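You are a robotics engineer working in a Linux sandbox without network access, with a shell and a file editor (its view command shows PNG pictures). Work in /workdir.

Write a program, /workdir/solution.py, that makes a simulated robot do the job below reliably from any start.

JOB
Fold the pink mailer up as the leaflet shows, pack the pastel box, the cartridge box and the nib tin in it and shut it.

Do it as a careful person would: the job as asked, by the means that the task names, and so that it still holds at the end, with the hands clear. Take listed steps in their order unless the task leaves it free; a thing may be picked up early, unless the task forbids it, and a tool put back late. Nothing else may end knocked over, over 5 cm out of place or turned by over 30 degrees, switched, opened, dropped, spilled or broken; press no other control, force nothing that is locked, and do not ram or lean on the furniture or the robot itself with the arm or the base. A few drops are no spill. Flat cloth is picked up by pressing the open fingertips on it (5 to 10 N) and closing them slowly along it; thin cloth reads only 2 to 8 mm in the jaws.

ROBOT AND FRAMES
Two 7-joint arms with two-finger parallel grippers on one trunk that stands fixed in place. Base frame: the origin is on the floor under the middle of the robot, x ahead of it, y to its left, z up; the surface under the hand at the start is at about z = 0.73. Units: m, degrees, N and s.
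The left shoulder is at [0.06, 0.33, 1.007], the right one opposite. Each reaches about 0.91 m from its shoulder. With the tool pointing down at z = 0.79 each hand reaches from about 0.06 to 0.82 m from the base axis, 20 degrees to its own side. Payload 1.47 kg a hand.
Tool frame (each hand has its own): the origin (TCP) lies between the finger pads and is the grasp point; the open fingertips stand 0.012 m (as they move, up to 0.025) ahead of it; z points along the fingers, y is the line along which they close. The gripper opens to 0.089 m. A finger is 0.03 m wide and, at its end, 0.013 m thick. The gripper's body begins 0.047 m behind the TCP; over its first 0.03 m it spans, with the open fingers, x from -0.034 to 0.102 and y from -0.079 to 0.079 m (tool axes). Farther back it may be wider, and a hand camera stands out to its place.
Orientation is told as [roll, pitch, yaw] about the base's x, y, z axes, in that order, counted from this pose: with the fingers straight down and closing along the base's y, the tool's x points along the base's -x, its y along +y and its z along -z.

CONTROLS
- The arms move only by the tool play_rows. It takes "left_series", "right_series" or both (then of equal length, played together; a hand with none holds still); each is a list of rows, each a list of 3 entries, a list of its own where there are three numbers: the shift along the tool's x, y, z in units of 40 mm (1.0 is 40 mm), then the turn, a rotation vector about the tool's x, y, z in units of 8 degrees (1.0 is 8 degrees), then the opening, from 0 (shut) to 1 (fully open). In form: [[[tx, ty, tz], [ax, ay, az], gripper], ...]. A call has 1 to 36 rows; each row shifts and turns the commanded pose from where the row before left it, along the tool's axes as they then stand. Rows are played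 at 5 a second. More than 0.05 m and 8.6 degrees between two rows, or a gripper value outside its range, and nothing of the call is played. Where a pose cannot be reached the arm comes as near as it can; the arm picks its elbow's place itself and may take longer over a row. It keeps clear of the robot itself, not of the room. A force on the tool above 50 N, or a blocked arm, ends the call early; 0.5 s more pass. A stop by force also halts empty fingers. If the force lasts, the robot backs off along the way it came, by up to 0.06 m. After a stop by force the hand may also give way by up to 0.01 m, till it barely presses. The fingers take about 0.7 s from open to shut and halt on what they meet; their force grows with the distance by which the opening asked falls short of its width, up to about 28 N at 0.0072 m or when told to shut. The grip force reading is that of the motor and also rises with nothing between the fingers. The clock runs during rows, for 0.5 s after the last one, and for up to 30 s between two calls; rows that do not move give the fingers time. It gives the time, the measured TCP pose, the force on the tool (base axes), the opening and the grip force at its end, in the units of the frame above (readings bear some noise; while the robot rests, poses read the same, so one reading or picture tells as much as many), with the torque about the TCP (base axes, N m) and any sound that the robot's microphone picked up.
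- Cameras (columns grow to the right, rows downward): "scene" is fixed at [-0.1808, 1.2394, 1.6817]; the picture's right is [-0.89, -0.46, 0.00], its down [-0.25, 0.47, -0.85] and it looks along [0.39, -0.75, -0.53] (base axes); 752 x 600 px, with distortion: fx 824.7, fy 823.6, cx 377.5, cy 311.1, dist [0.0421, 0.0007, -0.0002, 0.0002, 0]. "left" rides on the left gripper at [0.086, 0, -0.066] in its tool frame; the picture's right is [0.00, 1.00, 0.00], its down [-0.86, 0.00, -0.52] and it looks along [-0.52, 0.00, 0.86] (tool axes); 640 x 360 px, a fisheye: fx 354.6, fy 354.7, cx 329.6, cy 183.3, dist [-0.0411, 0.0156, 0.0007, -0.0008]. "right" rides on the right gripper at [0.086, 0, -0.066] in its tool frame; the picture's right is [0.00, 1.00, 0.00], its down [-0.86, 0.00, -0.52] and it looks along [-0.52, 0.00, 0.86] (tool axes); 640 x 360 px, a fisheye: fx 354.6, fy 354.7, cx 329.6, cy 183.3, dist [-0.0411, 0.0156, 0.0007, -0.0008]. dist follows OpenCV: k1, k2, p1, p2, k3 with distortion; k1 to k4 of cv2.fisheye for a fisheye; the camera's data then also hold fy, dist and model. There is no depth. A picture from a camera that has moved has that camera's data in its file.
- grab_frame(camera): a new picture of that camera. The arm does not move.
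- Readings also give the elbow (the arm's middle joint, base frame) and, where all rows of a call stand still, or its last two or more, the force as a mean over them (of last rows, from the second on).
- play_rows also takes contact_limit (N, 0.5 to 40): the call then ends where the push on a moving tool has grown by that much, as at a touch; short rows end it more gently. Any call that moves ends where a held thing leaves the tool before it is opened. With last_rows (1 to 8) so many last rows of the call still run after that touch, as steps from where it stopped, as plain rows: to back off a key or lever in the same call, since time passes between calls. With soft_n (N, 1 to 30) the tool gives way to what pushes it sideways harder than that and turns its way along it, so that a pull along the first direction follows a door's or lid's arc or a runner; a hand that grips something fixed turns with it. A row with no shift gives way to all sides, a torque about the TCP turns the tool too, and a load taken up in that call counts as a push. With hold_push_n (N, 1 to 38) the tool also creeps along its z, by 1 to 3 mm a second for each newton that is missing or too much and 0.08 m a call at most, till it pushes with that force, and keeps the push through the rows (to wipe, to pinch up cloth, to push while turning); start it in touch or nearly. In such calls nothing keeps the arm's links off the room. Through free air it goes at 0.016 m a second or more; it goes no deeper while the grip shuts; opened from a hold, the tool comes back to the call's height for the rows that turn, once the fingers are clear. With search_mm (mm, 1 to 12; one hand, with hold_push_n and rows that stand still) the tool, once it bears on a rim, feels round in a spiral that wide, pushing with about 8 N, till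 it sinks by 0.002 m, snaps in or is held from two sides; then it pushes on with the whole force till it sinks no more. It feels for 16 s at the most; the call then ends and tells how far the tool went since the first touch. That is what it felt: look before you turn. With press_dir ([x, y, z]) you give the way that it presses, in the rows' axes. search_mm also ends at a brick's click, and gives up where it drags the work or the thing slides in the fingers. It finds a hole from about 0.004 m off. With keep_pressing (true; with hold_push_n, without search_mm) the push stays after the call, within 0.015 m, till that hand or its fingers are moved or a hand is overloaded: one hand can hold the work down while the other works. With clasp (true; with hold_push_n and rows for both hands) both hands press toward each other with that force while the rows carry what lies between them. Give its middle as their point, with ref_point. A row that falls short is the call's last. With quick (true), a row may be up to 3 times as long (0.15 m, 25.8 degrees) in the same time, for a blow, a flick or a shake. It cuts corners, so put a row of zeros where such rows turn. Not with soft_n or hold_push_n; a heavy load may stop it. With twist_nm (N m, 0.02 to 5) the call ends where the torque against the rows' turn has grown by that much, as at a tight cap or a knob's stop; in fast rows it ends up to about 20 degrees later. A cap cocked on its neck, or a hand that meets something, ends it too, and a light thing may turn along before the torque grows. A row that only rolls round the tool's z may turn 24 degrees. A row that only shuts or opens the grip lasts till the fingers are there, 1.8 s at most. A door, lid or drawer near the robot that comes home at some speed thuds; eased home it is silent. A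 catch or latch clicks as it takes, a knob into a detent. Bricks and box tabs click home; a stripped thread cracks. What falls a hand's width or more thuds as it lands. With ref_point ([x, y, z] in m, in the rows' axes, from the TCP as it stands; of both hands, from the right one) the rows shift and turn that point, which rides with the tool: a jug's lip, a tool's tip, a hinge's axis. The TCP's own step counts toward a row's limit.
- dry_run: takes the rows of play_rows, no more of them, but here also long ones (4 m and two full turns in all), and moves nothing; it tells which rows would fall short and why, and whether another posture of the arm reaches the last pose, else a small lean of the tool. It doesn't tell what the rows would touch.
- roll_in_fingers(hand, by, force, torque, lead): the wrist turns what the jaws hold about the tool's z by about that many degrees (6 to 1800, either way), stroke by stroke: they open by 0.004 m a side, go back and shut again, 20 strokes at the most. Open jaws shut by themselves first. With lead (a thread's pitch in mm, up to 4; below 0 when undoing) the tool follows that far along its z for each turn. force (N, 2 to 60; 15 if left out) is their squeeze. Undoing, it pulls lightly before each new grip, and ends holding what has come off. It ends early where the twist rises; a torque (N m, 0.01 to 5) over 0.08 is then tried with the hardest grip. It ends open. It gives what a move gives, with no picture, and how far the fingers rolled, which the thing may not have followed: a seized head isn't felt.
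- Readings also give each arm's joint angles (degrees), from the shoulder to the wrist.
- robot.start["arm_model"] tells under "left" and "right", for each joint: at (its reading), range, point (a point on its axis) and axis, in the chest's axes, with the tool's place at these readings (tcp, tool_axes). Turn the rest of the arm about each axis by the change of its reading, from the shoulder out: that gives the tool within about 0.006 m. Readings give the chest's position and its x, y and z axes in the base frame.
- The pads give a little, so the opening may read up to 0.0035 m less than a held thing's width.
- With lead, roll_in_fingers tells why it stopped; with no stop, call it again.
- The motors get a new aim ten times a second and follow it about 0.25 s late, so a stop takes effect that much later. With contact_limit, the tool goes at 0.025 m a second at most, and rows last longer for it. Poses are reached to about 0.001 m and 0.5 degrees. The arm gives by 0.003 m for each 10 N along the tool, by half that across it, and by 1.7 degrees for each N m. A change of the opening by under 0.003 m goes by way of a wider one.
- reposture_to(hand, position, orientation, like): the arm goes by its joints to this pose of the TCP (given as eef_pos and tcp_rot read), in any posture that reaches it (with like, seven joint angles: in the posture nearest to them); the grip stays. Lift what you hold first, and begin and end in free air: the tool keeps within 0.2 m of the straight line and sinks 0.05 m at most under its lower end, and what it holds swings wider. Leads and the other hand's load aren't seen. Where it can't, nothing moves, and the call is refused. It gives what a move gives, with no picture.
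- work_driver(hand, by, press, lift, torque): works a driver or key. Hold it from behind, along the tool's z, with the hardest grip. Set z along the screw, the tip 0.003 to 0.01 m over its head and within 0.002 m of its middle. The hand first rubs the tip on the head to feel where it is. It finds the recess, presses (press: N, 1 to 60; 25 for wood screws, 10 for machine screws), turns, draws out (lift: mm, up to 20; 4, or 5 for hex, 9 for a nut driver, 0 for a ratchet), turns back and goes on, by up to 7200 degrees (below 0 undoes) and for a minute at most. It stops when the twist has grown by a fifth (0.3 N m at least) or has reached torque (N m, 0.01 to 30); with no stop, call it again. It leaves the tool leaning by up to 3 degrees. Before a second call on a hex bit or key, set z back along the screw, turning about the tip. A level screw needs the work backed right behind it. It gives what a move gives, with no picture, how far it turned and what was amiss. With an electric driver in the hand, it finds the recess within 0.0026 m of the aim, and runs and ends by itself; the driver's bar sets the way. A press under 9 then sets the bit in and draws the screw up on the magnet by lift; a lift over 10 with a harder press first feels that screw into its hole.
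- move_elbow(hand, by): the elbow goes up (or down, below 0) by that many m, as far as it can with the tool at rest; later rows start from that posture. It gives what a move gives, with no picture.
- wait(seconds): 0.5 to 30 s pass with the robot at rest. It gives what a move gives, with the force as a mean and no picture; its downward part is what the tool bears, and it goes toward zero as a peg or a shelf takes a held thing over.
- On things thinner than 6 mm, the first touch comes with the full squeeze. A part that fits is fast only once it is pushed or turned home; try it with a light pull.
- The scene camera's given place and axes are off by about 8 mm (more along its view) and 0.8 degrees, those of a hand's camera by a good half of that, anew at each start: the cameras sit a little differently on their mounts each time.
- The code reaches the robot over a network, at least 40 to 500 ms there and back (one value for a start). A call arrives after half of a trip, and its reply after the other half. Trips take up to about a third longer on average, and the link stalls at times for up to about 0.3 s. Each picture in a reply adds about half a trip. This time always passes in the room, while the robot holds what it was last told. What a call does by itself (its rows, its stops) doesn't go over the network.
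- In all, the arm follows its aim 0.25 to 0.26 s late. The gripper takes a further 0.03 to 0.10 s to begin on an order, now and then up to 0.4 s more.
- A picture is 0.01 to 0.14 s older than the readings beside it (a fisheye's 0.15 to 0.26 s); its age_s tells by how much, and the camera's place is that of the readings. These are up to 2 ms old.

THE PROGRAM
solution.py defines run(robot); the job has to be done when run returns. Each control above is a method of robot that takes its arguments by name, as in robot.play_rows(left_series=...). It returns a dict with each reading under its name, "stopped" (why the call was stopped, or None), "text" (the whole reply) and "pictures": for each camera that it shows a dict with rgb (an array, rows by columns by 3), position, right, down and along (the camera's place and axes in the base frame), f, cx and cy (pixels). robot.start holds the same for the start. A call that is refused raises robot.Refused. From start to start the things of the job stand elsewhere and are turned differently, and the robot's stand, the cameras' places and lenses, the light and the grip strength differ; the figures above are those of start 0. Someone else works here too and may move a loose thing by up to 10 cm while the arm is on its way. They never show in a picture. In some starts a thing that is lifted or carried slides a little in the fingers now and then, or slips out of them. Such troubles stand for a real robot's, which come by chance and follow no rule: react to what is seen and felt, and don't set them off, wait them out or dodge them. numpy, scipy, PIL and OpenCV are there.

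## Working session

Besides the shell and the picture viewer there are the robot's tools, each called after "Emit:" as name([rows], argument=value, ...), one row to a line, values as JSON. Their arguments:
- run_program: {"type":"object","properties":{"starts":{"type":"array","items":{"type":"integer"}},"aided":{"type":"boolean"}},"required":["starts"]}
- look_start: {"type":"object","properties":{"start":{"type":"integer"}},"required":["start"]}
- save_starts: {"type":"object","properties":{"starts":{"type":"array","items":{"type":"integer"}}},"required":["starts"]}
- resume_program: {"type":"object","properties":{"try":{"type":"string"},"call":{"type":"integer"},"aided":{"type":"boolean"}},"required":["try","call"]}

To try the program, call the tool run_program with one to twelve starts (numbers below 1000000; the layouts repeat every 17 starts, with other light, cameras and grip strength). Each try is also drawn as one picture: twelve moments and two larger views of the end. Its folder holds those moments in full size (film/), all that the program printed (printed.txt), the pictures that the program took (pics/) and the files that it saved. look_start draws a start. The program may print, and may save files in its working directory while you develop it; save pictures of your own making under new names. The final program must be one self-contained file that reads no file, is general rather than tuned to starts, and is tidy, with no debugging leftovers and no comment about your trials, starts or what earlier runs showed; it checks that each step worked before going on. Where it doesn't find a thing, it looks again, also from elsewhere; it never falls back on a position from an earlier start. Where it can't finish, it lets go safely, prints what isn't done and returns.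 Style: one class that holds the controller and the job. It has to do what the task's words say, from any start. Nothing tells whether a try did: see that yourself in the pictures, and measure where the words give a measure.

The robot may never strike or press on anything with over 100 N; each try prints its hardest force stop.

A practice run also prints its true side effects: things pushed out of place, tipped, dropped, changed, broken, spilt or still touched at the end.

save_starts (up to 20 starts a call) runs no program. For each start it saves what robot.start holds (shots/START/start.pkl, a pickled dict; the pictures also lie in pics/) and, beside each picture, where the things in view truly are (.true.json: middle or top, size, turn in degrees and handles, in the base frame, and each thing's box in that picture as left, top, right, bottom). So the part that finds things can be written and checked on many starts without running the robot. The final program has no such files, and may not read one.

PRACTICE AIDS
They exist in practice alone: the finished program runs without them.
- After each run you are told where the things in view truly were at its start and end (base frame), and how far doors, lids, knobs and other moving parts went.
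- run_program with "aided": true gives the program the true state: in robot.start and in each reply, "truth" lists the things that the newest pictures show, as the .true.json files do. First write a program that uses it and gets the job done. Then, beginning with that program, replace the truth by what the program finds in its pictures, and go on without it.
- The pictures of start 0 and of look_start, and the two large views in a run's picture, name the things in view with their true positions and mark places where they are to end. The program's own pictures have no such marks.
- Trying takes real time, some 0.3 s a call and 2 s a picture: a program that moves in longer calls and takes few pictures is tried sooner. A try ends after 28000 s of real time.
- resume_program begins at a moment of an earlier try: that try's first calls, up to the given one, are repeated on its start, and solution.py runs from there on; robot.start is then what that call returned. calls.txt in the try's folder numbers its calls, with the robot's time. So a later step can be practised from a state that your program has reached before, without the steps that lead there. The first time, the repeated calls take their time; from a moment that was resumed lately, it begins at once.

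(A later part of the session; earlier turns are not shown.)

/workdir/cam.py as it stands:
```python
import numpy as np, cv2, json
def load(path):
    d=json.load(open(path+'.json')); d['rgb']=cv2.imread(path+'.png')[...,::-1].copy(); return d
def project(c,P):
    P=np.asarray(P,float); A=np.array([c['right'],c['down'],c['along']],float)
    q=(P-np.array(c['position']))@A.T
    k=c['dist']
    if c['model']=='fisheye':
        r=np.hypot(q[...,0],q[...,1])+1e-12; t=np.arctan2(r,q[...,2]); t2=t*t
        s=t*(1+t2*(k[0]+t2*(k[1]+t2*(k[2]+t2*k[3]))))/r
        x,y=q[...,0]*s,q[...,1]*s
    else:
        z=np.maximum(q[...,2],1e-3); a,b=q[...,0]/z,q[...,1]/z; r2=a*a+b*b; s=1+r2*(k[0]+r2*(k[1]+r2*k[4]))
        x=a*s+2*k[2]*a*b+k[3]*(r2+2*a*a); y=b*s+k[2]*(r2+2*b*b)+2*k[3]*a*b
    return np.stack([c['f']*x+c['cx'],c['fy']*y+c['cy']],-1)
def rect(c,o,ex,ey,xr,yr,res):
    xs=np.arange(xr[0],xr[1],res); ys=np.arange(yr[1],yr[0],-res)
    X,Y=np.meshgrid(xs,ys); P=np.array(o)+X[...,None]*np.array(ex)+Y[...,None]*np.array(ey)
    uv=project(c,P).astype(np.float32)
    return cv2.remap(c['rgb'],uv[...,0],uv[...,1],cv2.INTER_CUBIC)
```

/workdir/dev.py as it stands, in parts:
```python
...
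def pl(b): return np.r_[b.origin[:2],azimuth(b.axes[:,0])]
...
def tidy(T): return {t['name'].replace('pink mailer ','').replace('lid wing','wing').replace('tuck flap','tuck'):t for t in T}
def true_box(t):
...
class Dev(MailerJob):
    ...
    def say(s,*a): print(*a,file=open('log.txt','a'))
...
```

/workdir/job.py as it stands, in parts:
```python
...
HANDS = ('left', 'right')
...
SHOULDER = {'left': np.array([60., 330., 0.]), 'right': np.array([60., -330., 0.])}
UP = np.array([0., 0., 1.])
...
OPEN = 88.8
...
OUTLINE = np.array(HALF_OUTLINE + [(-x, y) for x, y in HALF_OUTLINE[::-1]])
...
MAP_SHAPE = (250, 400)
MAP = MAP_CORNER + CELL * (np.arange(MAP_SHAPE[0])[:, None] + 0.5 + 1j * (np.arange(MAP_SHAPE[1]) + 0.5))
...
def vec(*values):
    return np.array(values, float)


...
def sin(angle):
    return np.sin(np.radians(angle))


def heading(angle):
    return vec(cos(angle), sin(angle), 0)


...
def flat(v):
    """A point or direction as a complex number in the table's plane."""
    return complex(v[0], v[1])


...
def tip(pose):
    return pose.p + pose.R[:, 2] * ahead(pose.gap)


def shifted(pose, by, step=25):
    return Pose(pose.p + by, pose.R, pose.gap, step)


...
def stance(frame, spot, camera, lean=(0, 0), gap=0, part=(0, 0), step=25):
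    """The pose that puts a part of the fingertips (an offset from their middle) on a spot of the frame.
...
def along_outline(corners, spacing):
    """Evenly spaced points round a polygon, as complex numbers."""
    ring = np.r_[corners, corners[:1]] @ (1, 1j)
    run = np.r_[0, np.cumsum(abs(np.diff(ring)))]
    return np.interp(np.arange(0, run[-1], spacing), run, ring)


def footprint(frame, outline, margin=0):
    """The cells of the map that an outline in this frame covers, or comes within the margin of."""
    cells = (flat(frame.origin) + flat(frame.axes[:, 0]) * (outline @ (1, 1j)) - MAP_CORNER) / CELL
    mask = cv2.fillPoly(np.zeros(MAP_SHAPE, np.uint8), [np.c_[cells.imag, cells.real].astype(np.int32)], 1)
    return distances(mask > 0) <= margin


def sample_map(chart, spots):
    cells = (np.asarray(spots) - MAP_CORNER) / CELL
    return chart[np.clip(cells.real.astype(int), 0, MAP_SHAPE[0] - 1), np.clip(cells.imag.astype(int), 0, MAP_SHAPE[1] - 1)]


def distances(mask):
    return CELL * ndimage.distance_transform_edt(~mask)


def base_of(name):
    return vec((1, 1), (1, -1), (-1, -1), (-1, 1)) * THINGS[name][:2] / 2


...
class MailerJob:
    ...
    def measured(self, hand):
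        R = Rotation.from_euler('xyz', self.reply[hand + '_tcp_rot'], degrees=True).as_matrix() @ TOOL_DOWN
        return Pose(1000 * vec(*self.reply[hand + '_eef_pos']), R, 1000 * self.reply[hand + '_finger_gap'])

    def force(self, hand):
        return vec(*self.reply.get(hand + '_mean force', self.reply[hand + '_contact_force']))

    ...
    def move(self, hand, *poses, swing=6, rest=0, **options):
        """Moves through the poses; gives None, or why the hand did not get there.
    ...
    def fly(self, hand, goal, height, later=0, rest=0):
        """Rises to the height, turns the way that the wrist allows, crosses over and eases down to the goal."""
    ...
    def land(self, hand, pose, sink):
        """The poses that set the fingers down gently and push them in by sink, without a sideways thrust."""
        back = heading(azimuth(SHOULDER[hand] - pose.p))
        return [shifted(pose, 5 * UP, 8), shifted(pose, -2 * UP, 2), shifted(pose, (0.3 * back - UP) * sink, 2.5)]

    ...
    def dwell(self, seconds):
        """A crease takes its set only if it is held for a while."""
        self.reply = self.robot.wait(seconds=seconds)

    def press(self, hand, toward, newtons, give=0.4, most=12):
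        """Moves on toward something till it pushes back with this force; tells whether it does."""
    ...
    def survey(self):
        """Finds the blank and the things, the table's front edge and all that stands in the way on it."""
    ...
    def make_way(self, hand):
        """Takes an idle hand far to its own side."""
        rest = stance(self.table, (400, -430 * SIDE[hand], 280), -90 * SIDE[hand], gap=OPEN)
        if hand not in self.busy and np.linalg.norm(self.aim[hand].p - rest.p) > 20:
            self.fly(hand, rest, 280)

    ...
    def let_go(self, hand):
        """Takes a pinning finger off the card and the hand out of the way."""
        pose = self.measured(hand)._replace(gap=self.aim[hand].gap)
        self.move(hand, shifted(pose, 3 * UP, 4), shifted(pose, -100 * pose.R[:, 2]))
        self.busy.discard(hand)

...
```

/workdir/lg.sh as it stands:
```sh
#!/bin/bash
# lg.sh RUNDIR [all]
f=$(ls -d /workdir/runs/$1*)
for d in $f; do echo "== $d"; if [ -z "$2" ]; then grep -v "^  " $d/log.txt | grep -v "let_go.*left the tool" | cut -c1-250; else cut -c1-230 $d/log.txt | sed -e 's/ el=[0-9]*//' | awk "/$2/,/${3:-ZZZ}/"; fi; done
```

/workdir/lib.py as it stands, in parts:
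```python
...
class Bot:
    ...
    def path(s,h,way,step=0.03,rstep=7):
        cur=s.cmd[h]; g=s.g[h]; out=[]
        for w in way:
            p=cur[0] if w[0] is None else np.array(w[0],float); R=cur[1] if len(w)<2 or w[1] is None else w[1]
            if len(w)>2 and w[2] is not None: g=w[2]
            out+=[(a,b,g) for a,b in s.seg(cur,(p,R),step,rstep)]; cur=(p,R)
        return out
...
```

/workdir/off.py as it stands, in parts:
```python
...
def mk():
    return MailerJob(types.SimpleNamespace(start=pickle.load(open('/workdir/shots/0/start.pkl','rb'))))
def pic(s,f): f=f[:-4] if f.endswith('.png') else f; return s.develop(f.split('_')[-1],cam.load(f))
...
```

View /workdir/runs/124_start25/film.png

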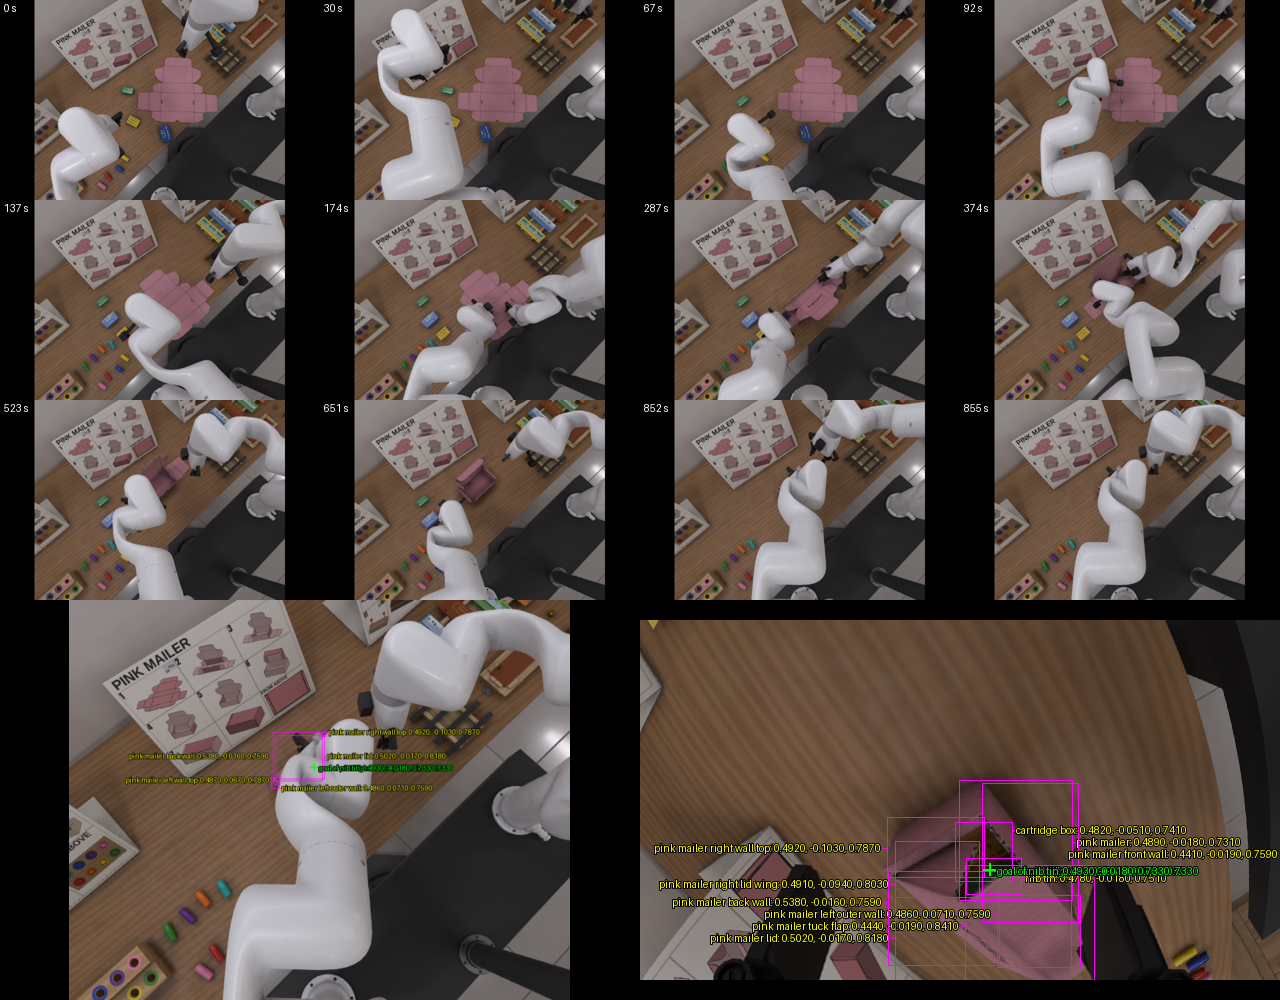

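```bash
cd /workdir; ./lg.sh 117 "MARK after pack" "ZZZ" | cut -c1-150 | sed -e 's/ q=\[.*//' | head -18; ./lg.sh 124_start25 "fold_wing" "MARK" | cut -c1-150 | sed -e 's/ q=\[.*//' | grep fold_wing;  cat sim.py | head -70; grep -o "wi=[0-9]*/[0-9]*" runs/124_start25/log.txt | tr '\n' ' '
```

```text
== /workdir/runs/117_start0
MARK after pack [] call 330 t 875.1 wall 484
  331 l t=878 fly:377<shut_lid:1083 tip=[-21.6  51.4 178.5] err=[-0.1  2.6  0.7] F=[-0.7 -0.7 -0.3] gap=85.8
  332 l t=881 shut_lid:1084<shut:1205 tip=[-24.3 -19.9 116.1] err=[0.3 2.  1.6] F=[-0.6  3.5  2.1] gap=86.8
!  333 left shut_lid:1085<shut:1205 stopped in row 11 (left hand): the held thing left the tool; the commanded pose is now the measured one
  333 l t=885 shut_lid:1085<shut:1205 tip=[-25.5 -15.2  94.2] err=[0. 0. 0.] F=[-1.1 -0.2  2.6] gap=45.6
  334 r t=886 shut_lid:1085<shut:1205 tip=[97.6 -2.8 52.6] err=[-0.6  4.  10.8] F=[ 4.1 -2.8 23.2] gap=58.6
  335 l t=887 shut_lid:1085<shut:1205 tip=[-24.6 -13.4  91.6] err=[0.3 1.5 2.2] F=[-1.5 -1.3  6.5] gap=46.4
!  336 left shut_lid:1086<shut:1205 stopped in row 5 (left hand): the held thing left the tool; the commanded pose is now the measured one
  336 l t=890 shut_lid:1086<shut:1205 tip=[-24.2 -20.2  71.3] err=[0. 0. 0.] F=[-1.   2.1  3.3] gap=45.7
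  337 r t=892 shut_lid:1086<shut:1205 tip=[97.4 -2.8 52.6] err=[-0.9  4.  10.8] F=[ 5.5 -4.9 23.8] gap=58.9
  338 l t=893 shut_lid:1086<shut:1205 tip=[-24.4 -21.   70.1] err=[0.8 0.3 0.6] F=[1.3 2.5 3.7] gap=45.5
  339 l t=896 shut_lid:1087<shut:1205 tip=[-24.1 -35.4  62.5] err=[ 0.8 -0.2  0.4] F=[1.  2.  4.6] gap=63.0
  340 l t=897 press:406<shut_lid:1088 tip=[-24.4 -35.1  60.9] err=[0.5 0.1 0.2] F=[0.2 1.  6.5] gap=63.0
  341 l t=901 shut_lid:1092<shut:1205 tip=[-25.5 -25.5  51.8] err=[-0.6 -4.7 -2.9] F=[-1.6 -5.6  2.5] gap=63.3
  342 l t=904 shut_lid:1093<shut:1205 tip=[-24.7 -35.4 134. ] err=[ 0.2 -3.4 -3.4] F=[ 1.   0.3 -0.5] gap=61.6
  343 l t=906 fly:377<shut:1207 tip=[-136.9  -71.4  196.7] err=[ 3.2 -1.3 -0.5] F=[-0.1 -0.3  0.1] gap=88.6
SEE 344 l shut:1207 [488.4 -21.1 -92.6] err [ 0.2 -0.7  0.1] q=0.96/0.3 fw=88/89 bw=90/91 l=83/91 t=89/89 rfe=95/91 rbe=89/90 row=88/90 rwt=86/80 riw=
  261 l t=626 fold_wing:1132<fold_lid_flaps:1264 tip=[-111.8   78.8   95.6] err=[-0.5  2.9  0.6] F=[ 0.6 -0.4  0.8] gap=0.0
  262 l t=631 fold_wing:1133<fold_lid_flaps:1264 tip=[-48.4  57.9  97.9] err=[-1.5  0.3  0.9] F=[-3.6 -1.8  2.2] gap=6.2
  263 l t=634 fold_wing:1135<fold_lid_flaps:1264 tip=[-166.3   48.5  134.9] err=[ 0.9 -1.2  2.8] F=[-0.1 -0.1 -0.2] gap=31.9
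  276 r t=670 fold_wing:1132<fold_lid_flaps:1264 tip=[111.8  76.9  95.3] err=[0.5 1.  0.4] F=[0.3 0.1 0.1] gap=0.0
  277 r t=676 fold_wing:1133<fold_lid_flaps:1264 tip=[47.3 56.6 97.5] err=[ 0.5 -1.   0.4] F=[ 2.6 -1.4  1.8] gap=6.7
  278 r t=678 fold_wing:1135<fold_lid_flaps:1264 tip=[166.3  48.1 131. ] err=[-1.  -1.6 -1. ] F=[-1.4 -0.1 -0.1] gap=32.4
"""offline clearance check of the hand against the mailer"""
import sys
from job import *
np.set_printoptions(precision=1,suppress=True,linewidth=200)
def gripper(gap):
    a=ahead(gap); g=gap/2; B=[]
    for s in (1,-1):
        def yb(n,x0,x1,y0,y1,z0,z1): B.append((n,vec(x0,min(s*y0,s*y1),z0),vec(x1,max(s*y0,s*y1),z1)))
        yb('knuckle',-15,15,g+3,g+22,a-55,a-40)
        yb('knuckle',-12,12,g+10,g+33,a-68,a-54)
    B.append(('palm',vec(-22,-50,-60),vec(22,50,-47)))
    B.append(('palm',vec(-30,-50,-80),vec(30,50,-60)))
    B.append(('body',vec(-37,-46,-150),vec(37,46,-80)))
    B.append(('wrist',vec(-48,-48,-300),vec(48,48,-150)))
    B.append(('block',vec(-55,-20,-116),vec(-30,20,-79)))
    B.append(('cam',vec(72,-13,-84),vec(102,13,-52)))
    B.append(('stalk',vec(40,-4,-125),vec(75,4,-85)))
    return B
PTS=[]
for n,(name,(_,ring)) in enumerate(PANELS.items()):
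    r=np.array(ring,np.float32); xs=np.arange(r[:,0].min(),r[:,0].max()+.1,4); ys=np.arange(r[:,1].min(),r[:,1].max()+.1,4)
    P=[(x,y,0) for x in xs for y in ys if cv2.pointPolygonTest(r,(float(x),float(y)),False)>=0]
    P+=[(z.real,z.imag,0) for z in along_outline(np.array(ring),3)]
    PTS.append((name,np.array(P)))
def cloud(box,folds):
    F=panel_frames(box,folds); return [(name,F.origin[n]+P@F.axes[n].T) for n,(name,P) in enumerate(PTS)]
def gaps(pose,cl,z0=730):
    out={}
    for part,lo,hi in gripper(max(0,pose.gap)):
        C=pose.p+np.array(list(product(*zip(lo,hi))))@pose.R.T
        out[part,'table']=min(out.get((part,'table'),99),C[:,2].min()-z0)
        for name,P in cl:
            q=abs((P-pose.p)@pose.R-(lo+hi)/2)-(hi-lo)/2
            d=(np.linalg.norm(np.maximum(q,0),axis=1)+np.minimum(q.max(1),0)).min()-1.3
            out[part,name]=min(out.get((part,name),99),d)
    return out
class Dry(MailerJob):
    def __init__(s,folds,x=480,y=-25):
        s.reply={'left_joint angles':[0]*6+[100],'right_joint angles':[0]*6+[100],'text':'','stopped':None}
        s.table=Frame(vec(0,0,730),np.eye(3)); s.box=inner(s.table,x,y,-90); s.folds=dict(folds); s.busy=set(); s.clicks=0; s.lid_lean=90-folds.get('back wall',90)
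        s.aim={h:stance(s.half(h),(250,0,230),0) for h in HANDS}; s.rec=[]
    def measured(s,h): return s.aim[h]
    def force(s,h): return vec(0,0,28 if h in s.busy else 2.5)
    def press(s,*a,**k): return True
    def dwell(s,t): pass
    def hold(s,h,p,height,push=0): s.busy.add(h); s.fly(h,shifted(p,-100*p.R[:,2]),height); s.move(h,p)
    def peek(s,*a): pass
    def locate(s,*a,**k): pass
    def home(s,h,p): s.aim[h]=p._replace(gap=s.aim[h].gap)
    def meet_edge(s,hand,pose,outward,newtons,height,on_table=True):
        s.fly(hand,shifted(pose,8*outward+20*UP),height); s.move(hand,pose); return 0,0
    def send(s,h,path,**k):
        f=sys._getframe(1)
        while f.f_code.co_name in('move','fly','hold'): f=f.f_back
        s.rec+=[('%s:%d'%(f.f_code.co_name,f.f_lineno),h,p) for p in path]; s.aim[h]=path[-1]
    def report(s,ignore=(),limit=5):
        cl=cloud(s.box,s.folds); best={}
        for c,h,p in s.rec:
            for (part,name),d in gaps(p,cl).items():
                if d<limit and not any(i in name for i in ignore) and d<best.get((c,part,name),(99,))[0]: best[c,part,name]=(d,(tip(p)-s.box.origin)@s.box.axes)
        for k,v in best.items(): print('  ',*k,'%.0f'%v[0],v[1])
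        for h in HANDS:
            P=[p for c,hh,p in s.rec if hh==h]
            if P:
                W=[tip(p)-295*p.R[:,2]-SHOULDER[h] for p in P]
                T=[wrap(azimuth(s.upright(h,p,0).R[:,0])-azimuth(w)) for p,w in zip(P,W)]
                print('  ',h,'reach %.0f..%.0f twist %.0f..%.0f'%(min(np.hypot(*w[:2]) for w in W),max(np.hypot(*w[:2]) for w in W),min(T),max(T)))
        s.rec=[]
WALLS={'front wall':88,'back wall':88,'left front ear':-13,'right front ear':-13,'left back ear':-19,'right back ear':-6}
EARS={**WALLS,**{h+e:92 for h in HANDS for e in(' front ear',' back ear')}}
wi=97/92 wi=99/92 wi=97/92 wi=102/92 wi=94/92 wi=105/92 wi=92/92 wi=109/92 wi=90/92 wi=112/92 wi=89/92 wi=95/92 wi=89/92 wi=99/92 
```

```bash
cd /workdir; cat off.py | head -40; ls shots | head -30; ls shots/0; python3 - <<'EOF'
import json,glob
from dev import *
for s in range(17):
    t={}
    for f in glob.glob(f'shots/{s}/pics/*.true.json')+glob.glob(f'shots/{s}/*.true.json'):
        j=json.load(open(f)); t.update(tidy(j if isinstance(j,list) else j['things']))
    b=true_box(t); l=t.get('mailer leaflet')
    if b and l:
        rim=flat(b.origin)+flat(b.axes[:,0])*along_outline(OUTLINE,3); c=rim[rim.real.argmax()]
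        print(s,np.round(c),l['centre'],l['yaw'],'overlap',(((rim-1000*flat(l['centre']))/flat(heading(l['yaw']+90))).real+96.5).max().round(1),t['pink mailer'].get('tilt'))
    else: print(s,bool(b),bool(l))
EOF
```

```text
import glob,json,pickle,time,types
from job import *
import cam
np.set_printoptions(precision=1,suppress=True,linewidth=200)
def mk():
    return MailerJob(types.SimpleNamespace(start=pickle.load(open('/workdir/shots/0/start.pkl','rb'))))
def pic(s,f): f=f[:-4] if f.endswith('.png') else f; return s.develop(f.split('_')[-1],cam.load(f))
def pl(b): return np.r_[b.origin[:2],azimuth(b.axes[:,0])]
def draw(s,p,f,box=None,folds=None):
    im=cv2.imread(f).copy(); fr=panel_frames(box or s.box,s.folds if folds is None else folds); K=2
    im=cv2.resize(im,None,fx=K,fy=K,interpolation=cv2.INTER_CUBIC)
    px=mark_pixels(p,s.mount[p.hand],fr)[0]
    for q in px: cv2.circle(im,tuple(np.int32((q+.5)*K*4-2)),3,(255,255,0),-1,16,2)
    m,n,o=match_edges(p,s.mount[p.hand],fr,8)
    for q,k,nn in zip(o,m,n): cv2.circle(im,tuple(np.int32((q+.5)*K*4-2)),6,(0,255,0) if abs((q-px[k])@nn)<2 else (0,0,255),-1,16,2)
    return im
0
1
10
11
12
13
14
15
16
2
3
4
5
6
7
8
9
pics
start.pkl
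0 (590-129j) [0.752, -0.064, 0.863] -92.0 overlap -63.2 0
1 True False
2 True False
3 True False
4 True False
5 True False
6 True False
7 True False
8 True False
9 True False
10 True False
11 True False
12 True False
13 True False
14 True False
15 True False
16 True False
```

```bash
cd /workdir; cat > t4.py <<'EOF'
from dev import *
def load(run):
    s=MailerJob.__new__(MailerJob); return s
import off
for run in ['124_start18','124_start21','124_start23','124_start26','124_start19','124_start25']+sys.argv[1:]:
    L=pickle.load(open(f'runs/{run}/looks.pkl','rb'))[:6]
    t={}
    for l in L: t.update(l['truth'])
    b=true_box(t); l=t.get('mailer leaflet')
    rim=flat(b.origin)+flat(b.axes[:,0])*along_outline(OUTLINE,3); c=rim[rim.real.argmax()]
    print(run,np.round(c),l and (l['centre'],l['yaw'],(((rim-1000*flat(l['centre']))/flat(heading(l['yaw']+90))).real+96.5).max().round(1)))
    s=off.mk(); import glob
    fs=sorted(f for f in glob.glob(f'runs/{run}/pics/*.png') if 'scene' not in f)
    fs=[f for f in fs if not os.path.basename(f).startswith('000')][:6]
    pics=[off.pic(s,f) for f in fs]; pairs=[pics[0:2],pics[2:4],pics[4:6]]
    s.circle=lambda *a:pairs
    s.survey()
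    far=rim[rim.real>rim.real.max()-18]
    print('   edge',s.edge,'dist',sample_map(distances(s.blocked),far).min())
    im=np.dstack([s.blocked*255,footprint(s.box,OUTLINE)*200,sum(footprint(f,base_of(n)) for n,f in s.things.items())*255]).astype(np.uint8)[::-1,::-1]
    cv2.imwrite(f'v/m_{run}.png',im); pickle.dump((s.box,s.blocked,s.things,s.edge,s.mount),open(f'v/m_{run}.pkl','wb'))
ims=[cv2.imread(f) for f in sorted(glob.glob('v/m_*.png'))]
while len(ims)%3: ims.append(ims[0]*0)
cv2.imwrite('v/b.png',np.vstack([np.hstack(ims[i:i+3]) for i in range(0,len(ims),3)]))
EOF
ls runs | grep -E "^12[0-2]"; python3 t4.py 120_start3 120_start5 120_start16
```

```text
120_start16
120_start3
120_start5
121_start16
122_start16
122_start3
122_start5
124_start18 (845-347j) None
   edge 380.0 dist 0.0
124_start21 (792-128j) None
   edge 380.0 dist 16.0
124_start23 (811-131j) None
   edge 332.0 dist 4.0
124_start26 (754-210j) None
   edge 332.0 dist 4.0
124_start19 (768-191j) None
   edge 380.0 dist 56.0
124_start25 (572-168j) ([0.772, 0.01, 0.863], -96.0, np.float64(-84.3))
   edge 232.0 dist 84.0
120_start3 (775-201j) None
   edge 332.0 dist 4.0
120_start5 (896-242j) None
   edge 432.0 dist 4.0
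120_start16 (736-95j) ([0.813, -0.191, 0.863], -90.0, np.float64(19.3))
   edge 232.0 dist 0.0
```

View /workdir/v/b.png

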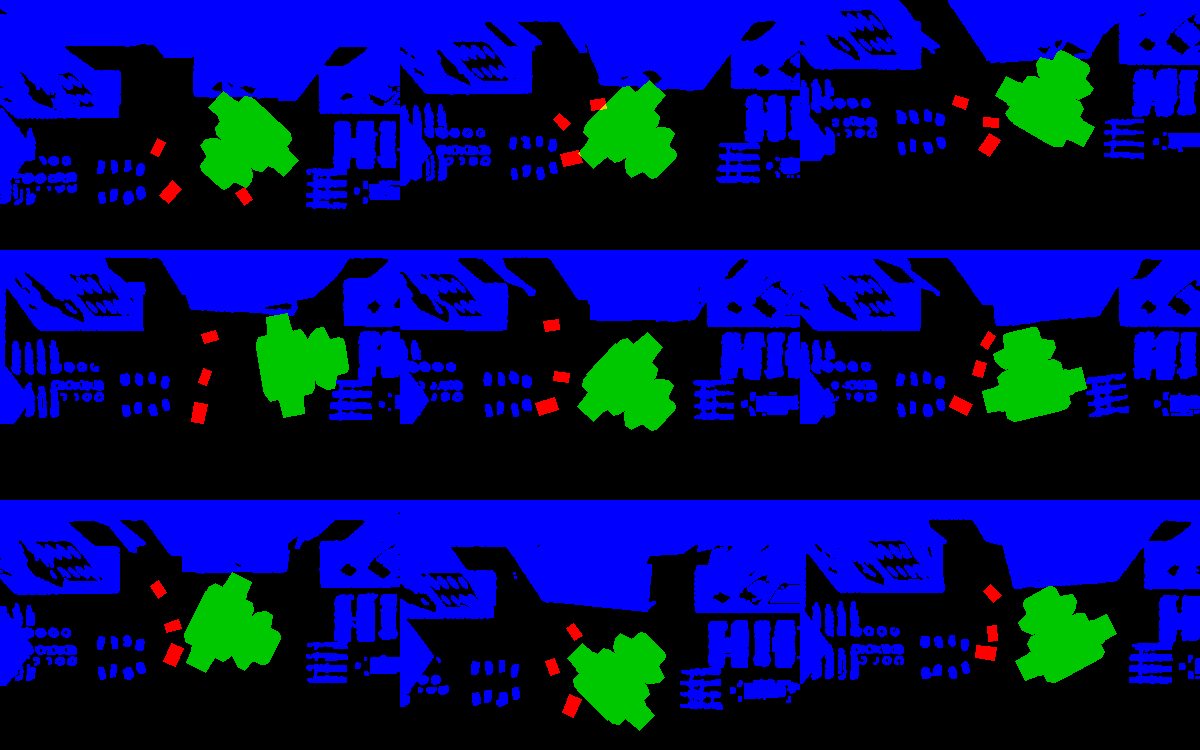

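```bash
cd /workdir; ls runs | grep -E "^(11[2-9]|12[0-3])" | tr '\n' ' '; ls runs/112_start3 runs/112_start3/film runs/121_start16/pics 2>/dev/null | tr '\n' ' '; grep TRUE runs/121_start16/log.txt | cut -c1-200
```

```text
112_start0 112_start1 112_start14 112_start16 112_start5 112_start7 113_start0 114_start0 115_start0 116_start0 117_start0 118_start16 118_start5 119_start16 119_start5 120_start16 120_start3 120_start5 121_start16 122_start16 122_start3 122_start5 123_start16 123_start3 123_start5 runs/121_start16/pics: 021_scene.json 021_scene.png 022_right.json 022_right.png 030_scene.json 030_scene.png 031_right.json 031_right.png 042_scene.json 042_scene.png 043_right.json 043_right.png 050_scene.json 050_scene.png 051_right.json 051_right.png 058_scene.json 058_scene.png 059_right.json 059_right.png 066_scene.json 066_scene.png 067_right.json 067_right.png 072_scene.json 072_scene.png 073_right.json 073_right.png 076_scene.json 076_scene.png 077_right.json 077_right.png 081_scene.json 081_scene.png 082_right.json 082_right.png TRUE  [ 567.2 -219.7   46.9] (736.8370637559888-101.2419061045224j) [0.73, 0.735] None
TRUE  [ 571.8 -225.8   47.2] (740.8162063618661-106.45999541194702j) [0.73, 0.735] None
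TRUE 0 [ 584.2 -230.8   48.2] (751.276697112554-108.70678688450974j) [0.73, 0.736] ([0.829, -0.192, 0.863], -93.0, 0)
TRUE 1 [ 588.6 -235.2   48. ] (756.1451498856344-113.74064941393185j) [0.73, 0.735] ([0.834, -0.195, 0.863], -95.0, 0)
TRUE 2 [ 610.3 -255.9   50.6] (772.0296044836352-126.9023062504973j) [0.73, 0.735] ([0.853, -0.198, 0.863], -90.0, 0)
TRUE 3 [ 610.  -255.6   48.8] (775.643512235514-131.55037054327283j) [0.73, 0.735] ([0.854, -0.198, 0.863], -90.0, 0)
TRUE 4 [ 609.6 -256.    48.2] (776.5887933599724-133.80030338540138j) [0.73, 0.735] ([0.854, -0.198, 0.863], -90.0, 0)
TRUE 5 [ 609.3 -256.1   47.8] (777.0913219332654-134.97014290375586j) [0.73, 0.735] ([0.854, -0.197, 0.863], -90.0, 0)
TRUE 6 [ 608.8 -256.3   47. ] (778.3267174038255-137.63557019094196j) [0.73, 0.735] ([0.854, -0.197, 0.863], -90.0, 0)
```

```bash
cd /workdir; ls runs/112_start16/film runs/112_start5/film | tr '\n' ' '; python3 - <<'EOF'
import cv2,glob,numpy as np
a=sorted(glob.glob('runs/112_start16/film/*.png')); b=sorted(glob.glob('runs/112_start5/film/*.png'))
ims=[cv2.imread(a[-1]),cv2.imread(b[-1])]
ims=[cv2.resize(i,(752,600)) for i in ims]
c=[cv2.resize(cv2.imread(f),(752,423)) for f in ('runs/121_start16/pics/022_right.png','runs/121_start16/pics/067_right.png')]
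cv2.imwrite('v/b.png',np.vstack([np.hstack(ims),np.hstack(c)]))
EOF
```

```text
runs/112_start16/film: 00_0s.png 01_41s.png 02_82s.png 03_120s.png 04_175s.png 05_261s.png 06_371s.png 07_523s.png 08_729s.png 09_860s.png 10_1019s.png 11_1078s.png  runs/112_start5/film: 00_0s.png 01_20s.png 02_44s.png 03_55s.png 04_74s.png 05_95s.png 06_119s.png 07_151s.png 08_188s.png 09_214s.png 10_252s.png 11_276s.png 
```

View /workdir/v/b.png

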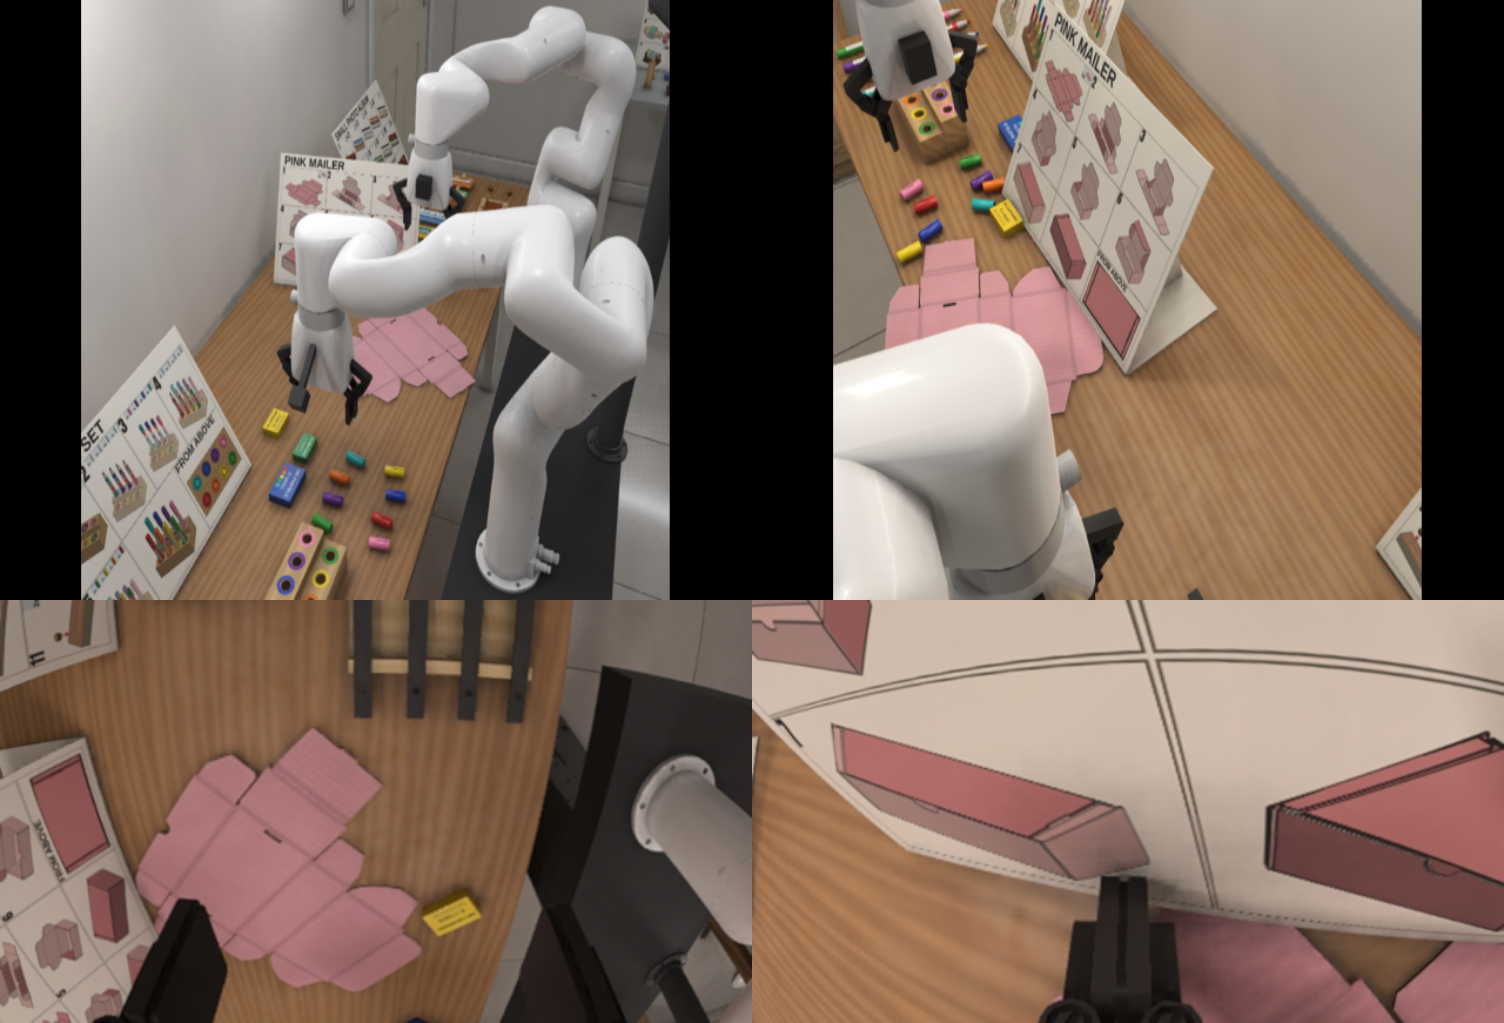

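```bash
cd /workdir; cat > t3.py <<'EOF'
from dev import *
class T(Dev):
    leaf=None
    def tell(s,tag='',cams=('scene','left')):
        t={}
        for c in cams:
            if 'mailer leaflet' not in t or 'pink mailer' not in t: t.update(tidy(s.robot.grab_frame(camera=c)['truth']))
        b=true_box(t); l=t.get('mailer leaflet'); c=None; ov=None
        if l: s.leaf=l
        if b:
            s.box=b; rim=flat(b.origin)+flat(b.axes[:,0])*along_outline(OUTLINE,3); c=rim[rim.real.argmax()]
            if s.leaf:
                n=flat(heading(s.leaf['yaw']+90)); d=((rim-1000*flat(s.leaf['centre']))/n).real+96.5; ov=d.max().round(1)
                k=d>d.max()-max(ov,10); s.chord=(rim[k]-d[k]*n).mean(); s.normal=n
        s.say('TRUE',tag,'t=%.0f'%s.reply['time'],b and pl(b),t.get('pink mailer',{}).get('foot_top_z'),l and (l['centre'],l['yaw'],l['tilt']),'ov',ov,'L',tip(s.measured('left')),s.force('left'),'R',tip(s.measured('right')),s.force('right'))
        return c
    def test(s):
        s.fly('left',stance(s.table,(450,150,230),130,(-25,15),OPEN),230); s.make_way('right')
        for h in HANDS:
            q=s.reply[h+'_joint angles']; e=s.reply[h+'_elbow']; p=s.measured(h).p
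            s.reply=s.robot.move_elbow(hand=h,by=0.3); s.say('TRUE elbow',q,e,'->',s.reply[h+'_joint angles'],s.reply[h+'_elbow'],s.measured(h).p-p,s.reply['time'],s.reply['text'].split('\n')[0][:150])
        s.tell('start'); hand='right'
        def pose():
            spot=s.chord-13*s.normal; reach=flat(SHOULDER[hand])-spot; lean=np.clip((abs(reach)-620)/5.5,12,38)*reach/abs(reach)
            return stance(s.table,(spot.real,spot.imag,5+8*sin(abs(lean))),-90,(lean.real,lean.imag))
        p=pose(); s.fly(hand,shifted(p,-40*p.R[:,2]),150); s.tell('over'); p=pose()
        s.move(hand,*s.land(hand,p,2),rest=2); s.tell('landed')
        for f in (15,28,42):
            s.press(hand,-UP,f,0.33,20); s.tell('press %d'%f)
        s.dwell(5); s.tell('dwelt')
        s.move(hand,shifted(s.aim[hand],vec(-15,0,0),1.5),rest=2); s.tell('dragged')
        s.let_go(hand); s.tell('off'); s.dwell(8); s.tell('later')
EOF
cat > solution.py <<'EOF'
import sys; sys.path.insert(0,'/workdir')
from t3 import *
def run(robot): T(robot).test()
EOF
```

```text
(no output)
```

Emit:
run_program(starts=[3,16], aided=true)

```text
start 3: the program crashed; ended at 10 s after 6 calls; force stops 0; side effects: none; picture: runs/125_start3/film.png
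truly, at the start (base frame, m): pink mailer middle [0.592, -0.103, 0.732], turned 139.0 degrees; pastel box middle [0.47, 0.104, 0.739], turned -73.0 degrees; pink mailer inside top [0.59, -0.106, 0.734], turned 139.0 degrees; cartridge box middle [0.673, -0.003, 0.738], turned 89.0 degrees; nib tin middle [0.614, 0.153, 0.738], turned 45.0 degrees; pink mailer lid middle [0.493, -0.218, 0.732], turned to 0.0 degrees (shut 90.0, open 0.0); pink mailer right lid wing middle [0.42, -0.154, 0.732], turned to 0.2 degrees (shut 90.0, open 0.0); pink mailer tuck flap middle [0.446, -0.272, 0.732], turned to 0.1 degrees (shut 90.0, open 0.0); pink mailer back wall middle [0.542, -0.161, 0.732], turned to 0.8 degrees (shut 90.0, open 0.0); pink mailer right back ear middle [0.463, -0.091, 0.732], turned to 0.1 degrees (shut 90.0, open 0.0); pink mailer left lid wing middle [0.566, -0.281, 0.732], turned to 0.3 degrees (shut 90.0, open 0.0); pink mailer left back ear middle [0.623, -0.23, 0.732], turned to 0.2 degrees (shut 90.0, open 0.0); yellow art marker cap middle [0.428, 0.186, 0.74], turned 102.0 degrees; blue art marker cap middle [0.407, 0.236, 0.74], turned 102.0 degrees; pink mailer right outer wall middle [0.505, -0.027, 0.733], turned to -0.1 degrees (shut 90.0, open 0.0); teal art marker cap middle [0.52, 0.189, 0.74], turned 82.0 degrees
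truly, at the end (base frame, m): pink mailer middle [0.597, -0.095, 0.733], turned 137.0 degrees; pastel box middle [0.467, 0.113, 0.739], turned -76.0 degrees; pink mailer inside top [0.595, -0.097, 0.734], turned 137.0 degrees; cartridge box middle [0.679, 0.003, 0.738], turned 95.0 degrees; nib tin middle [0.614, 0.153, 0.738], turned 45.0 degrees; yellow art marker cap middle [0.428, 0.186, 0.74], turned 102.0 degrees; teal art marker cap middle [0.52, 0.189, 0.74], turned 82.0 degrees; blue art marker cap middle [0.407, 0.236, 0.74], turned 102.0 degrees; orange art marker cap middle [0.536, 0.241, 0.74], turned 89.0 degrees; pink mailer right inner wall middle [0.469, 0.026, 0.733], turned to 0.3 degrees (shut 90.0, open 0.0); red art marker cap middle [0.417, 0.297, 0.74], turned 87.0 degrees; purple art marker cap middle [0.53, 0.292, 0.74], turned 98.0 degrees; pink mailer right wall top middle [0.49, 0.006, 0.732], turned to 0.4 degrees (shut 90.0, open 0.0); pink mailer right front ear middle [0.571, 0.033, 0.734], turned to -0.0 degrees (shut 90.0, open 0.0); album spacer middle [0.382, -0.545, 0.747], turned -90.0 degrees; pink mailer right outer wall middle [0.513, -0.015, 0.732], turned to -0.1 degrees (shut 90.0, open 0.0)
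truly, parts that move: pink mailer lid turns from 90 (shut) to 0 (open) degrees: 0 at the start, 0 to 0.1 on the way, 0.1 at the end; pink mailer right lid wing turns from 90 (shut) to 0 (open) degrees: 0.2 at the start, 0.2 to 0.2 on the way, 0.2 at the end; pink mailer tuck flap turns from 90 (shut) to 0 (open) degrees: 0.1 at the start, 0.1 to 0.1 on the way, 0.1 at the end; pink mailer back wall turns from 90 (shut) to 0 (open) degrees: 0.8 at the start, 0.8 to 0.9 on the way, 0.9 at the end; pink mailer right back ear turns from 90 (shut) to 0 (open) degrees: 0.1 at the start, 0.1 to 0.1 on the way, 0.1 at the end; pink mailer left lid wing turns from 90 (shut) to 0 (open) degrees: 0.3 at the start, 0.3 to 0.3 on the way, 0.3 at the end; pink mailer left back ear turns from 90 (shut) to 0 (open) degrees: 0.2 at the start, 0.2 to 0.2 on the way, 0.2 at the end; pink mailer right outer wall turns from 90 (shut) to 0 (open) degrees: -0.1 at the start, -0.1 to -0.1 on the way, -0.1 at the end
Traceback (most recent call last):
  File "solution.py", line 3, in run
    def run(robot): T(robot).test()
                    ~~~~~~~~~~~~~^^
  File "/workdir/t3.py", line 26, in test
    p=pose(); s.fly(hand,shifted(p,-40*p.R[:,2]),150); s.tell('over'); p=pose()
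  File "/workdir/t3.py", line 24, in pose
    spot=s.chord-13*s.normal; reach=flat(SHOULDER[hand])-spot; lean=np.clip((abs(reach)-620)/5.5,12,38)*reach/abs(reach)
         ^^^^^^^
AttributeError: 'T' object has no attribute 'chord'. Did you mean: 'hold'?

start 16: the program crashed; ended at 13 s after 6 calls; force stops 0; side effects: none; picture: runs/125_start16/film.png
truly, at the start (base frame, m): pink mailer middle [0.555, -0.184, 0.733], turned 45.0 degrees; pastel box middle [0.329, 0.118, 0.739], turned 135.0 degrees; pink mailer inside top [0.552, -0.181, 0.734], turned 45.0 degrees; cartridge box middle [0.324, -0.17, 0.738], turned 38.0 degrees; nib tin middle [0.509, 0.168, 0.738], turned 154.0 degrees; pink mailer left wall top middle [0.452, -0.288, 0.733], turned to -0.1 degrees (shut 90.0, open 0.0); pink mailer left inner wall middle [0.43, -0.31, 0.733], turned to 0.2 degrees (shut 90.0, open 0.0); pink mailer left outer wall middle [0.473, -0.266, 0.733], turned to -0.1 degrees (shut 90.0, open 0.0); pink mailer left front ear middle [0.534, -0.312, 0.735], turned to -0.1 degrees (shut 90.0, open 0.0); teal art marker cap middle [0.42, 0.239, 0.74], turned 82.0 degrees; pink mailer left back ear middle [0.427, -0.207, 0.732], turned to 0.4 degrees (shut 90.0, open 0.0); yellow art marker cap middle [0.328, 0.236, 0.74], turned 102.0 degrees; orange art marker cap middle [0.436, 0.291, 0.74], turned 89.0 degrees; pink mailer front wall middle [0.609, -0.237, 0.735], turned to -0.1 degrees (shut 90.0, open 0.0); pink mailer left lid wing middle [0.379, -0.146, 0.732], turned to 0.6 degrees (shut 90.0, open 0.0); album spacer middle [0.414, -0.495, 0.747], turned -90.0 degrees
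truly, at the end (base frame, m): pink mailer middle [0.562, -0.203, 0.733], turned 47.0 degrees; pastel box middle [0.329, 0.118, 0.739], turned 135.0 degrees; pink mailer inside top [0.559, -0.2, 0.734], turned 47.0 degrees; cartridge box middle [0.316, -0.176, 0.738], turned 34.0 degrees; nib tin middle [0.509, 0.168, 0.738], turned 154.0 degrees; teal art marker cap middle [0.42, 0.239, 0.74], turned 82.0 degrees; orange art marker cap middle [0.436, 0.291, 0.74], turned 89.0 degrees; yellow art marker cap middle [0.328, 0.236, 0.74], turned 102.0 degrees; album spacer middle [0.414, -0.495, 0.747], turned -90.0 degrees; album spacer middle [0.37, -0.495, 0.747], turned -90.0 degrees; album spacer middle [0.326, -0.495, 0.747], turned -90.0 degrees; spacer rest middle [0.348, -0.495, 0.738], turned 0.0 degrees; purple art marker cap middle [0.43, 0.342, 0.74], turned 98.0 degrees; blue art marker cap middle [0.307, 0.286, 0.74], turned 102.0 degrees; album spacer middle [0.282, -0.495, 0.747], turned -90.0 degrees; pink mailer right lid wing middle [0.516, -0.029, 0.732], turned to 0.5 degrees (shut 90.0, open 0.0)
truly, parts that move: pink mailer left wall top turns from 90 (shut) to 0 (open) degrees: -0.1 at the start, -0.1 to -0.1 on the way, -0.1 at the end; pink mailer left inner wall turns from 90 (shut) to 0 (open) degrees: 0.2 at the start, 0.2 to 0.2 on the way, 0.2 at the end; pink mailer left outer wall turns from 90 (shut) to 0 (open) degrees: -0.1 at the start, -0.1 to -0.1 on the way, -0.1 at the end; pink mailer left front ear turns from 90 (shut) to 0 (open) degrees: -0.1 at the start, -0.1 to -0.1 on the way, -0.1 at the end; pink mailer left back ear turns from 90 (shut) to 0 (open) degrees: 0.4 at the start, 0.4 to 0.4 on the way, 0.4 at the end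; pink mailer front wall turns from 90 (shut) to 0 (open) degrees: -0.1 at the start, -0.1 to -0.1 on the way, -0.1 at the end; pink mailer left lid wing turns from 90 (shut) to 0 (open) degrees: 0.6 at the start, 0.6 to 0.6 on the way, 0.6 at the end; pink mailer right lid wing turns from 90 (shut) to 0 (open) degrees: 0.5 at the start, 0.5 to 0.5 on the way, 0.5 at the end
Traceback (most recent call last):
  File "solution.py", line 3, in run
    def run(robot): T(robot).test()
                    ~~~~~~~~~~~~~^^
  File "/workdir/t3.py", line 26, in test
    p=pose(); s.fly(hand,shifted(p,-40*p.R[:,2]),150); s.tell('over'); p=pose()
  File "/workdir/t3.py", line 24, in pose
    spot=s.chord-13*s.normal; reach=flat(SHOULDER[hand])-spot; lean=np.clip((abs(reach)-620)/5.5,12,38)*reach/abs(reach)
         ^^^^^^^
AttributeError: 'T' object has no attribute 'chord'. Did you mean: 'hold'?
```

```bash
cd /workdir; grep -h -E "^(TRUE|!)" runs/125_start3/log.txt runs/125_start16/log.txt | cut -c1-260
```

```text
TRUE elbow [38.3, -27.1, -15.3, 153.1, -7.0, 24.2, 158.4] [0.0045, 0.3959, 1.2888] -> [38.3, -27.1, -15.3, 153.1, -7.0, 24.2, 158.4] [0.0045, 0.3959, 1.2888] [0. 0. 0.] 9.4 time: 9.4
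TRUE elbow [8.9, -26.1, -20.9, 131.2, -9.6, 73.6, 82.5] [-0.0204, -0.3612, 1.2928] -> [8.9, -26.1, -20.9, 131.2, -9.6, 73.6, 82.5] [-0.0204, -0.3612, 1.2928] [0. 0. 0.] 10.2 time: 10.2
TRUE start t=10 [597. -95. 137.] [0.73, 0.735] None ov None L [450.3 149.5 959.6] [ 0.2  0.8 -0.1] R [ 400.1 -429.7 1009.7] [ 0.2 -0.1  0.4]
TRUE elbow [19.9, -26.3, 4.5, 153.0, 11.9, 24.7, 145.1] [-0.0192, 0.3573, 1.2914] -> [19.9, -26.3, 4.5, 153.0, 11.9, 24.7, 145.1] [-0.0192, 0.3573, 1.2914] [0. 0. 0.] 10.3 time: 10.3
TRUE elbow [2.9, -25.6, -16.2, 131.3, -7.2, 73.3, 80.1] [-0.0195, -0.3483, 1.2908] -> [2.9, -25.6, -16.2, 131.3, -7.2, 73.3, 80.1] [-0.0195, -0.3483, 1.2908] [0. 0. 0.] 11.6 time: 11.6
TRUE start t=12 [ 562. -202.   47.] [0.73, 0.736] None ov None L [449.7 149.7 959.8] [-0.8  0.1  0. ] R [ 398.7 -430.2 1010.7] [0.3 0.7 0.3]
```

```bash
cd /workdir; cat > t5.py <<'EOF'
from dev import *
import glob
for f in sorted(glob.glob('v/m_*.pkl')):
    box,blocked,things,edge,mount=pickle.load(open(f,'rb'))
    rim=flat(box.origin)+flat(box.axes[:,0])*along_outline(OUTLINE,4); corner=rim[rim.real.argmax()]
    behind=blocked&(MAP.real>corner.real-70)
    cols=(abs(MAP.imag[0]-corner.imag)<140)&behind.any(0)
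    near=MAP[behind.argmax(0),np.arange(MAP_SHAPE[1])][cols]
    best=max(((np.percentile(((near-corner)/flat(heading(a))).real,20),a) for a in range(-9,10)))
    print(f,np.round(corner),'overlap %.1f'%-best[0],'yaw',best[1], 'foot',np.round(corner+best[0]*flat(heading(best[1]))))
EOF
python3 t5.py
```

```text
v/m_120_start16.pkl (735-94j) overlap 20.7 yaw 0 foot (714-94j)
v/m_120_start3.pkl (777-200j) overlap 28.5 yaw -2 foot (748-199j)
v/m_120_start5.pkl (898-242j) overlap 31.6 yaw 0 foot (866-242j)
v/m_124_start18.pkl (846-347j) overlap -3.1 yaw 9 foot (849-347j)
v/m_124_start19.pkl (769-189j) overlap -49.4 yaw 0 foot (818-189j)
v/m_124_start21.pkl (792-129j) overlap -17.5 yaw 7 foot (809-127j)
v/m_124_start23.pkl (811-131j) overlap 0.9 yaw 0 foot (810-131j)
v/m_124_start25.pkl (571-168j) overlap -89.5 yaw 7 foot (660-157j)
v/m_124_start26.pkl (754-211j) overlap -0.6 yaw 4 foot (755-211j)
```

```bash
cd /workdir; cat > t3.py <<'EOF'
from dev import *
class T(Dev):
    def tell(s,tag='',cams=('scene','left')):
        t={}
        for c in cams:
            if 'pink mailer' not in t: t.update(tidy(s.robot.grab_frame(camera=c)['truth']))
        b=true_box(t); l=t.get('mailer leaflet'); c=None; ov=None
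        if b:
            s.box=b; rim=flat(b.origin)+flat(b.axes[:,0])*along_outline(OUTLINE,3); c=rim[rim.real.argmax()]
            d=rim.real-s.foot; ov=d.max().round(1)
            k=d>d.max()-max(ov,10); s.chord=(rim[k]-d[k]).mean(); s.normal=1
        s.say('TRUE',tag,'t=%.0f'%s.reply['time'],b and pl(b),t.get('pink mailer',{}).get('foot_top_z'),l and (l['centre'],l['yaw'],l['tilt']),'ov',ov,'L',tip(s.measured('left')),s.force('left'),'R',tip(s.measured('right')),s.force('right'))
        return c
    def begin(s):
        m=tidy(s.robot.start['truth'])['pink mailer']; s.foot={139:748,45:714,-112:866}[round(m['yaw'])]
    def test(s):
        s.begin(); s.fly('left',stance(s.table,(450,150,230),130,(-25,15),OPEN),230); s.make_way('right')
        s.tell('start'); hand='right'
        def pose():
            spot=s.chord-13*s.normal; reach=flat(SHOULDER[hand])-spot; lean=np.clip((abs(reach)-620)/5.5,16,38)*reach/abs(reach)
            return stance(s.table,(spot.real,spot.imag,6+8*sin(abs(lean))),-90,(lean.real,lean.imag))
        p=pose(); s.fly(hand,shifted(p,-40*p.R[:,2]),150); s.tell('over'); p=pose()
        s.move(hand,*s.land(hand,p,2),rest=2); s.tell('landed')
        for f in (15,28,42):
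            s.press(hand,-UP,f,0.33,20); s.tell('press %d'%f)
        s.dwell(5); s.tell('dwelt')
        s.move(hand,shifted(s.aim[hand],vec(-15,0,0),1.5),rest=2); s.tell('dragged')
        s.let_go(hand); s.tell('off'); s.dwell(8); s.tell('later')
EOF
```

```text
(no output)
```

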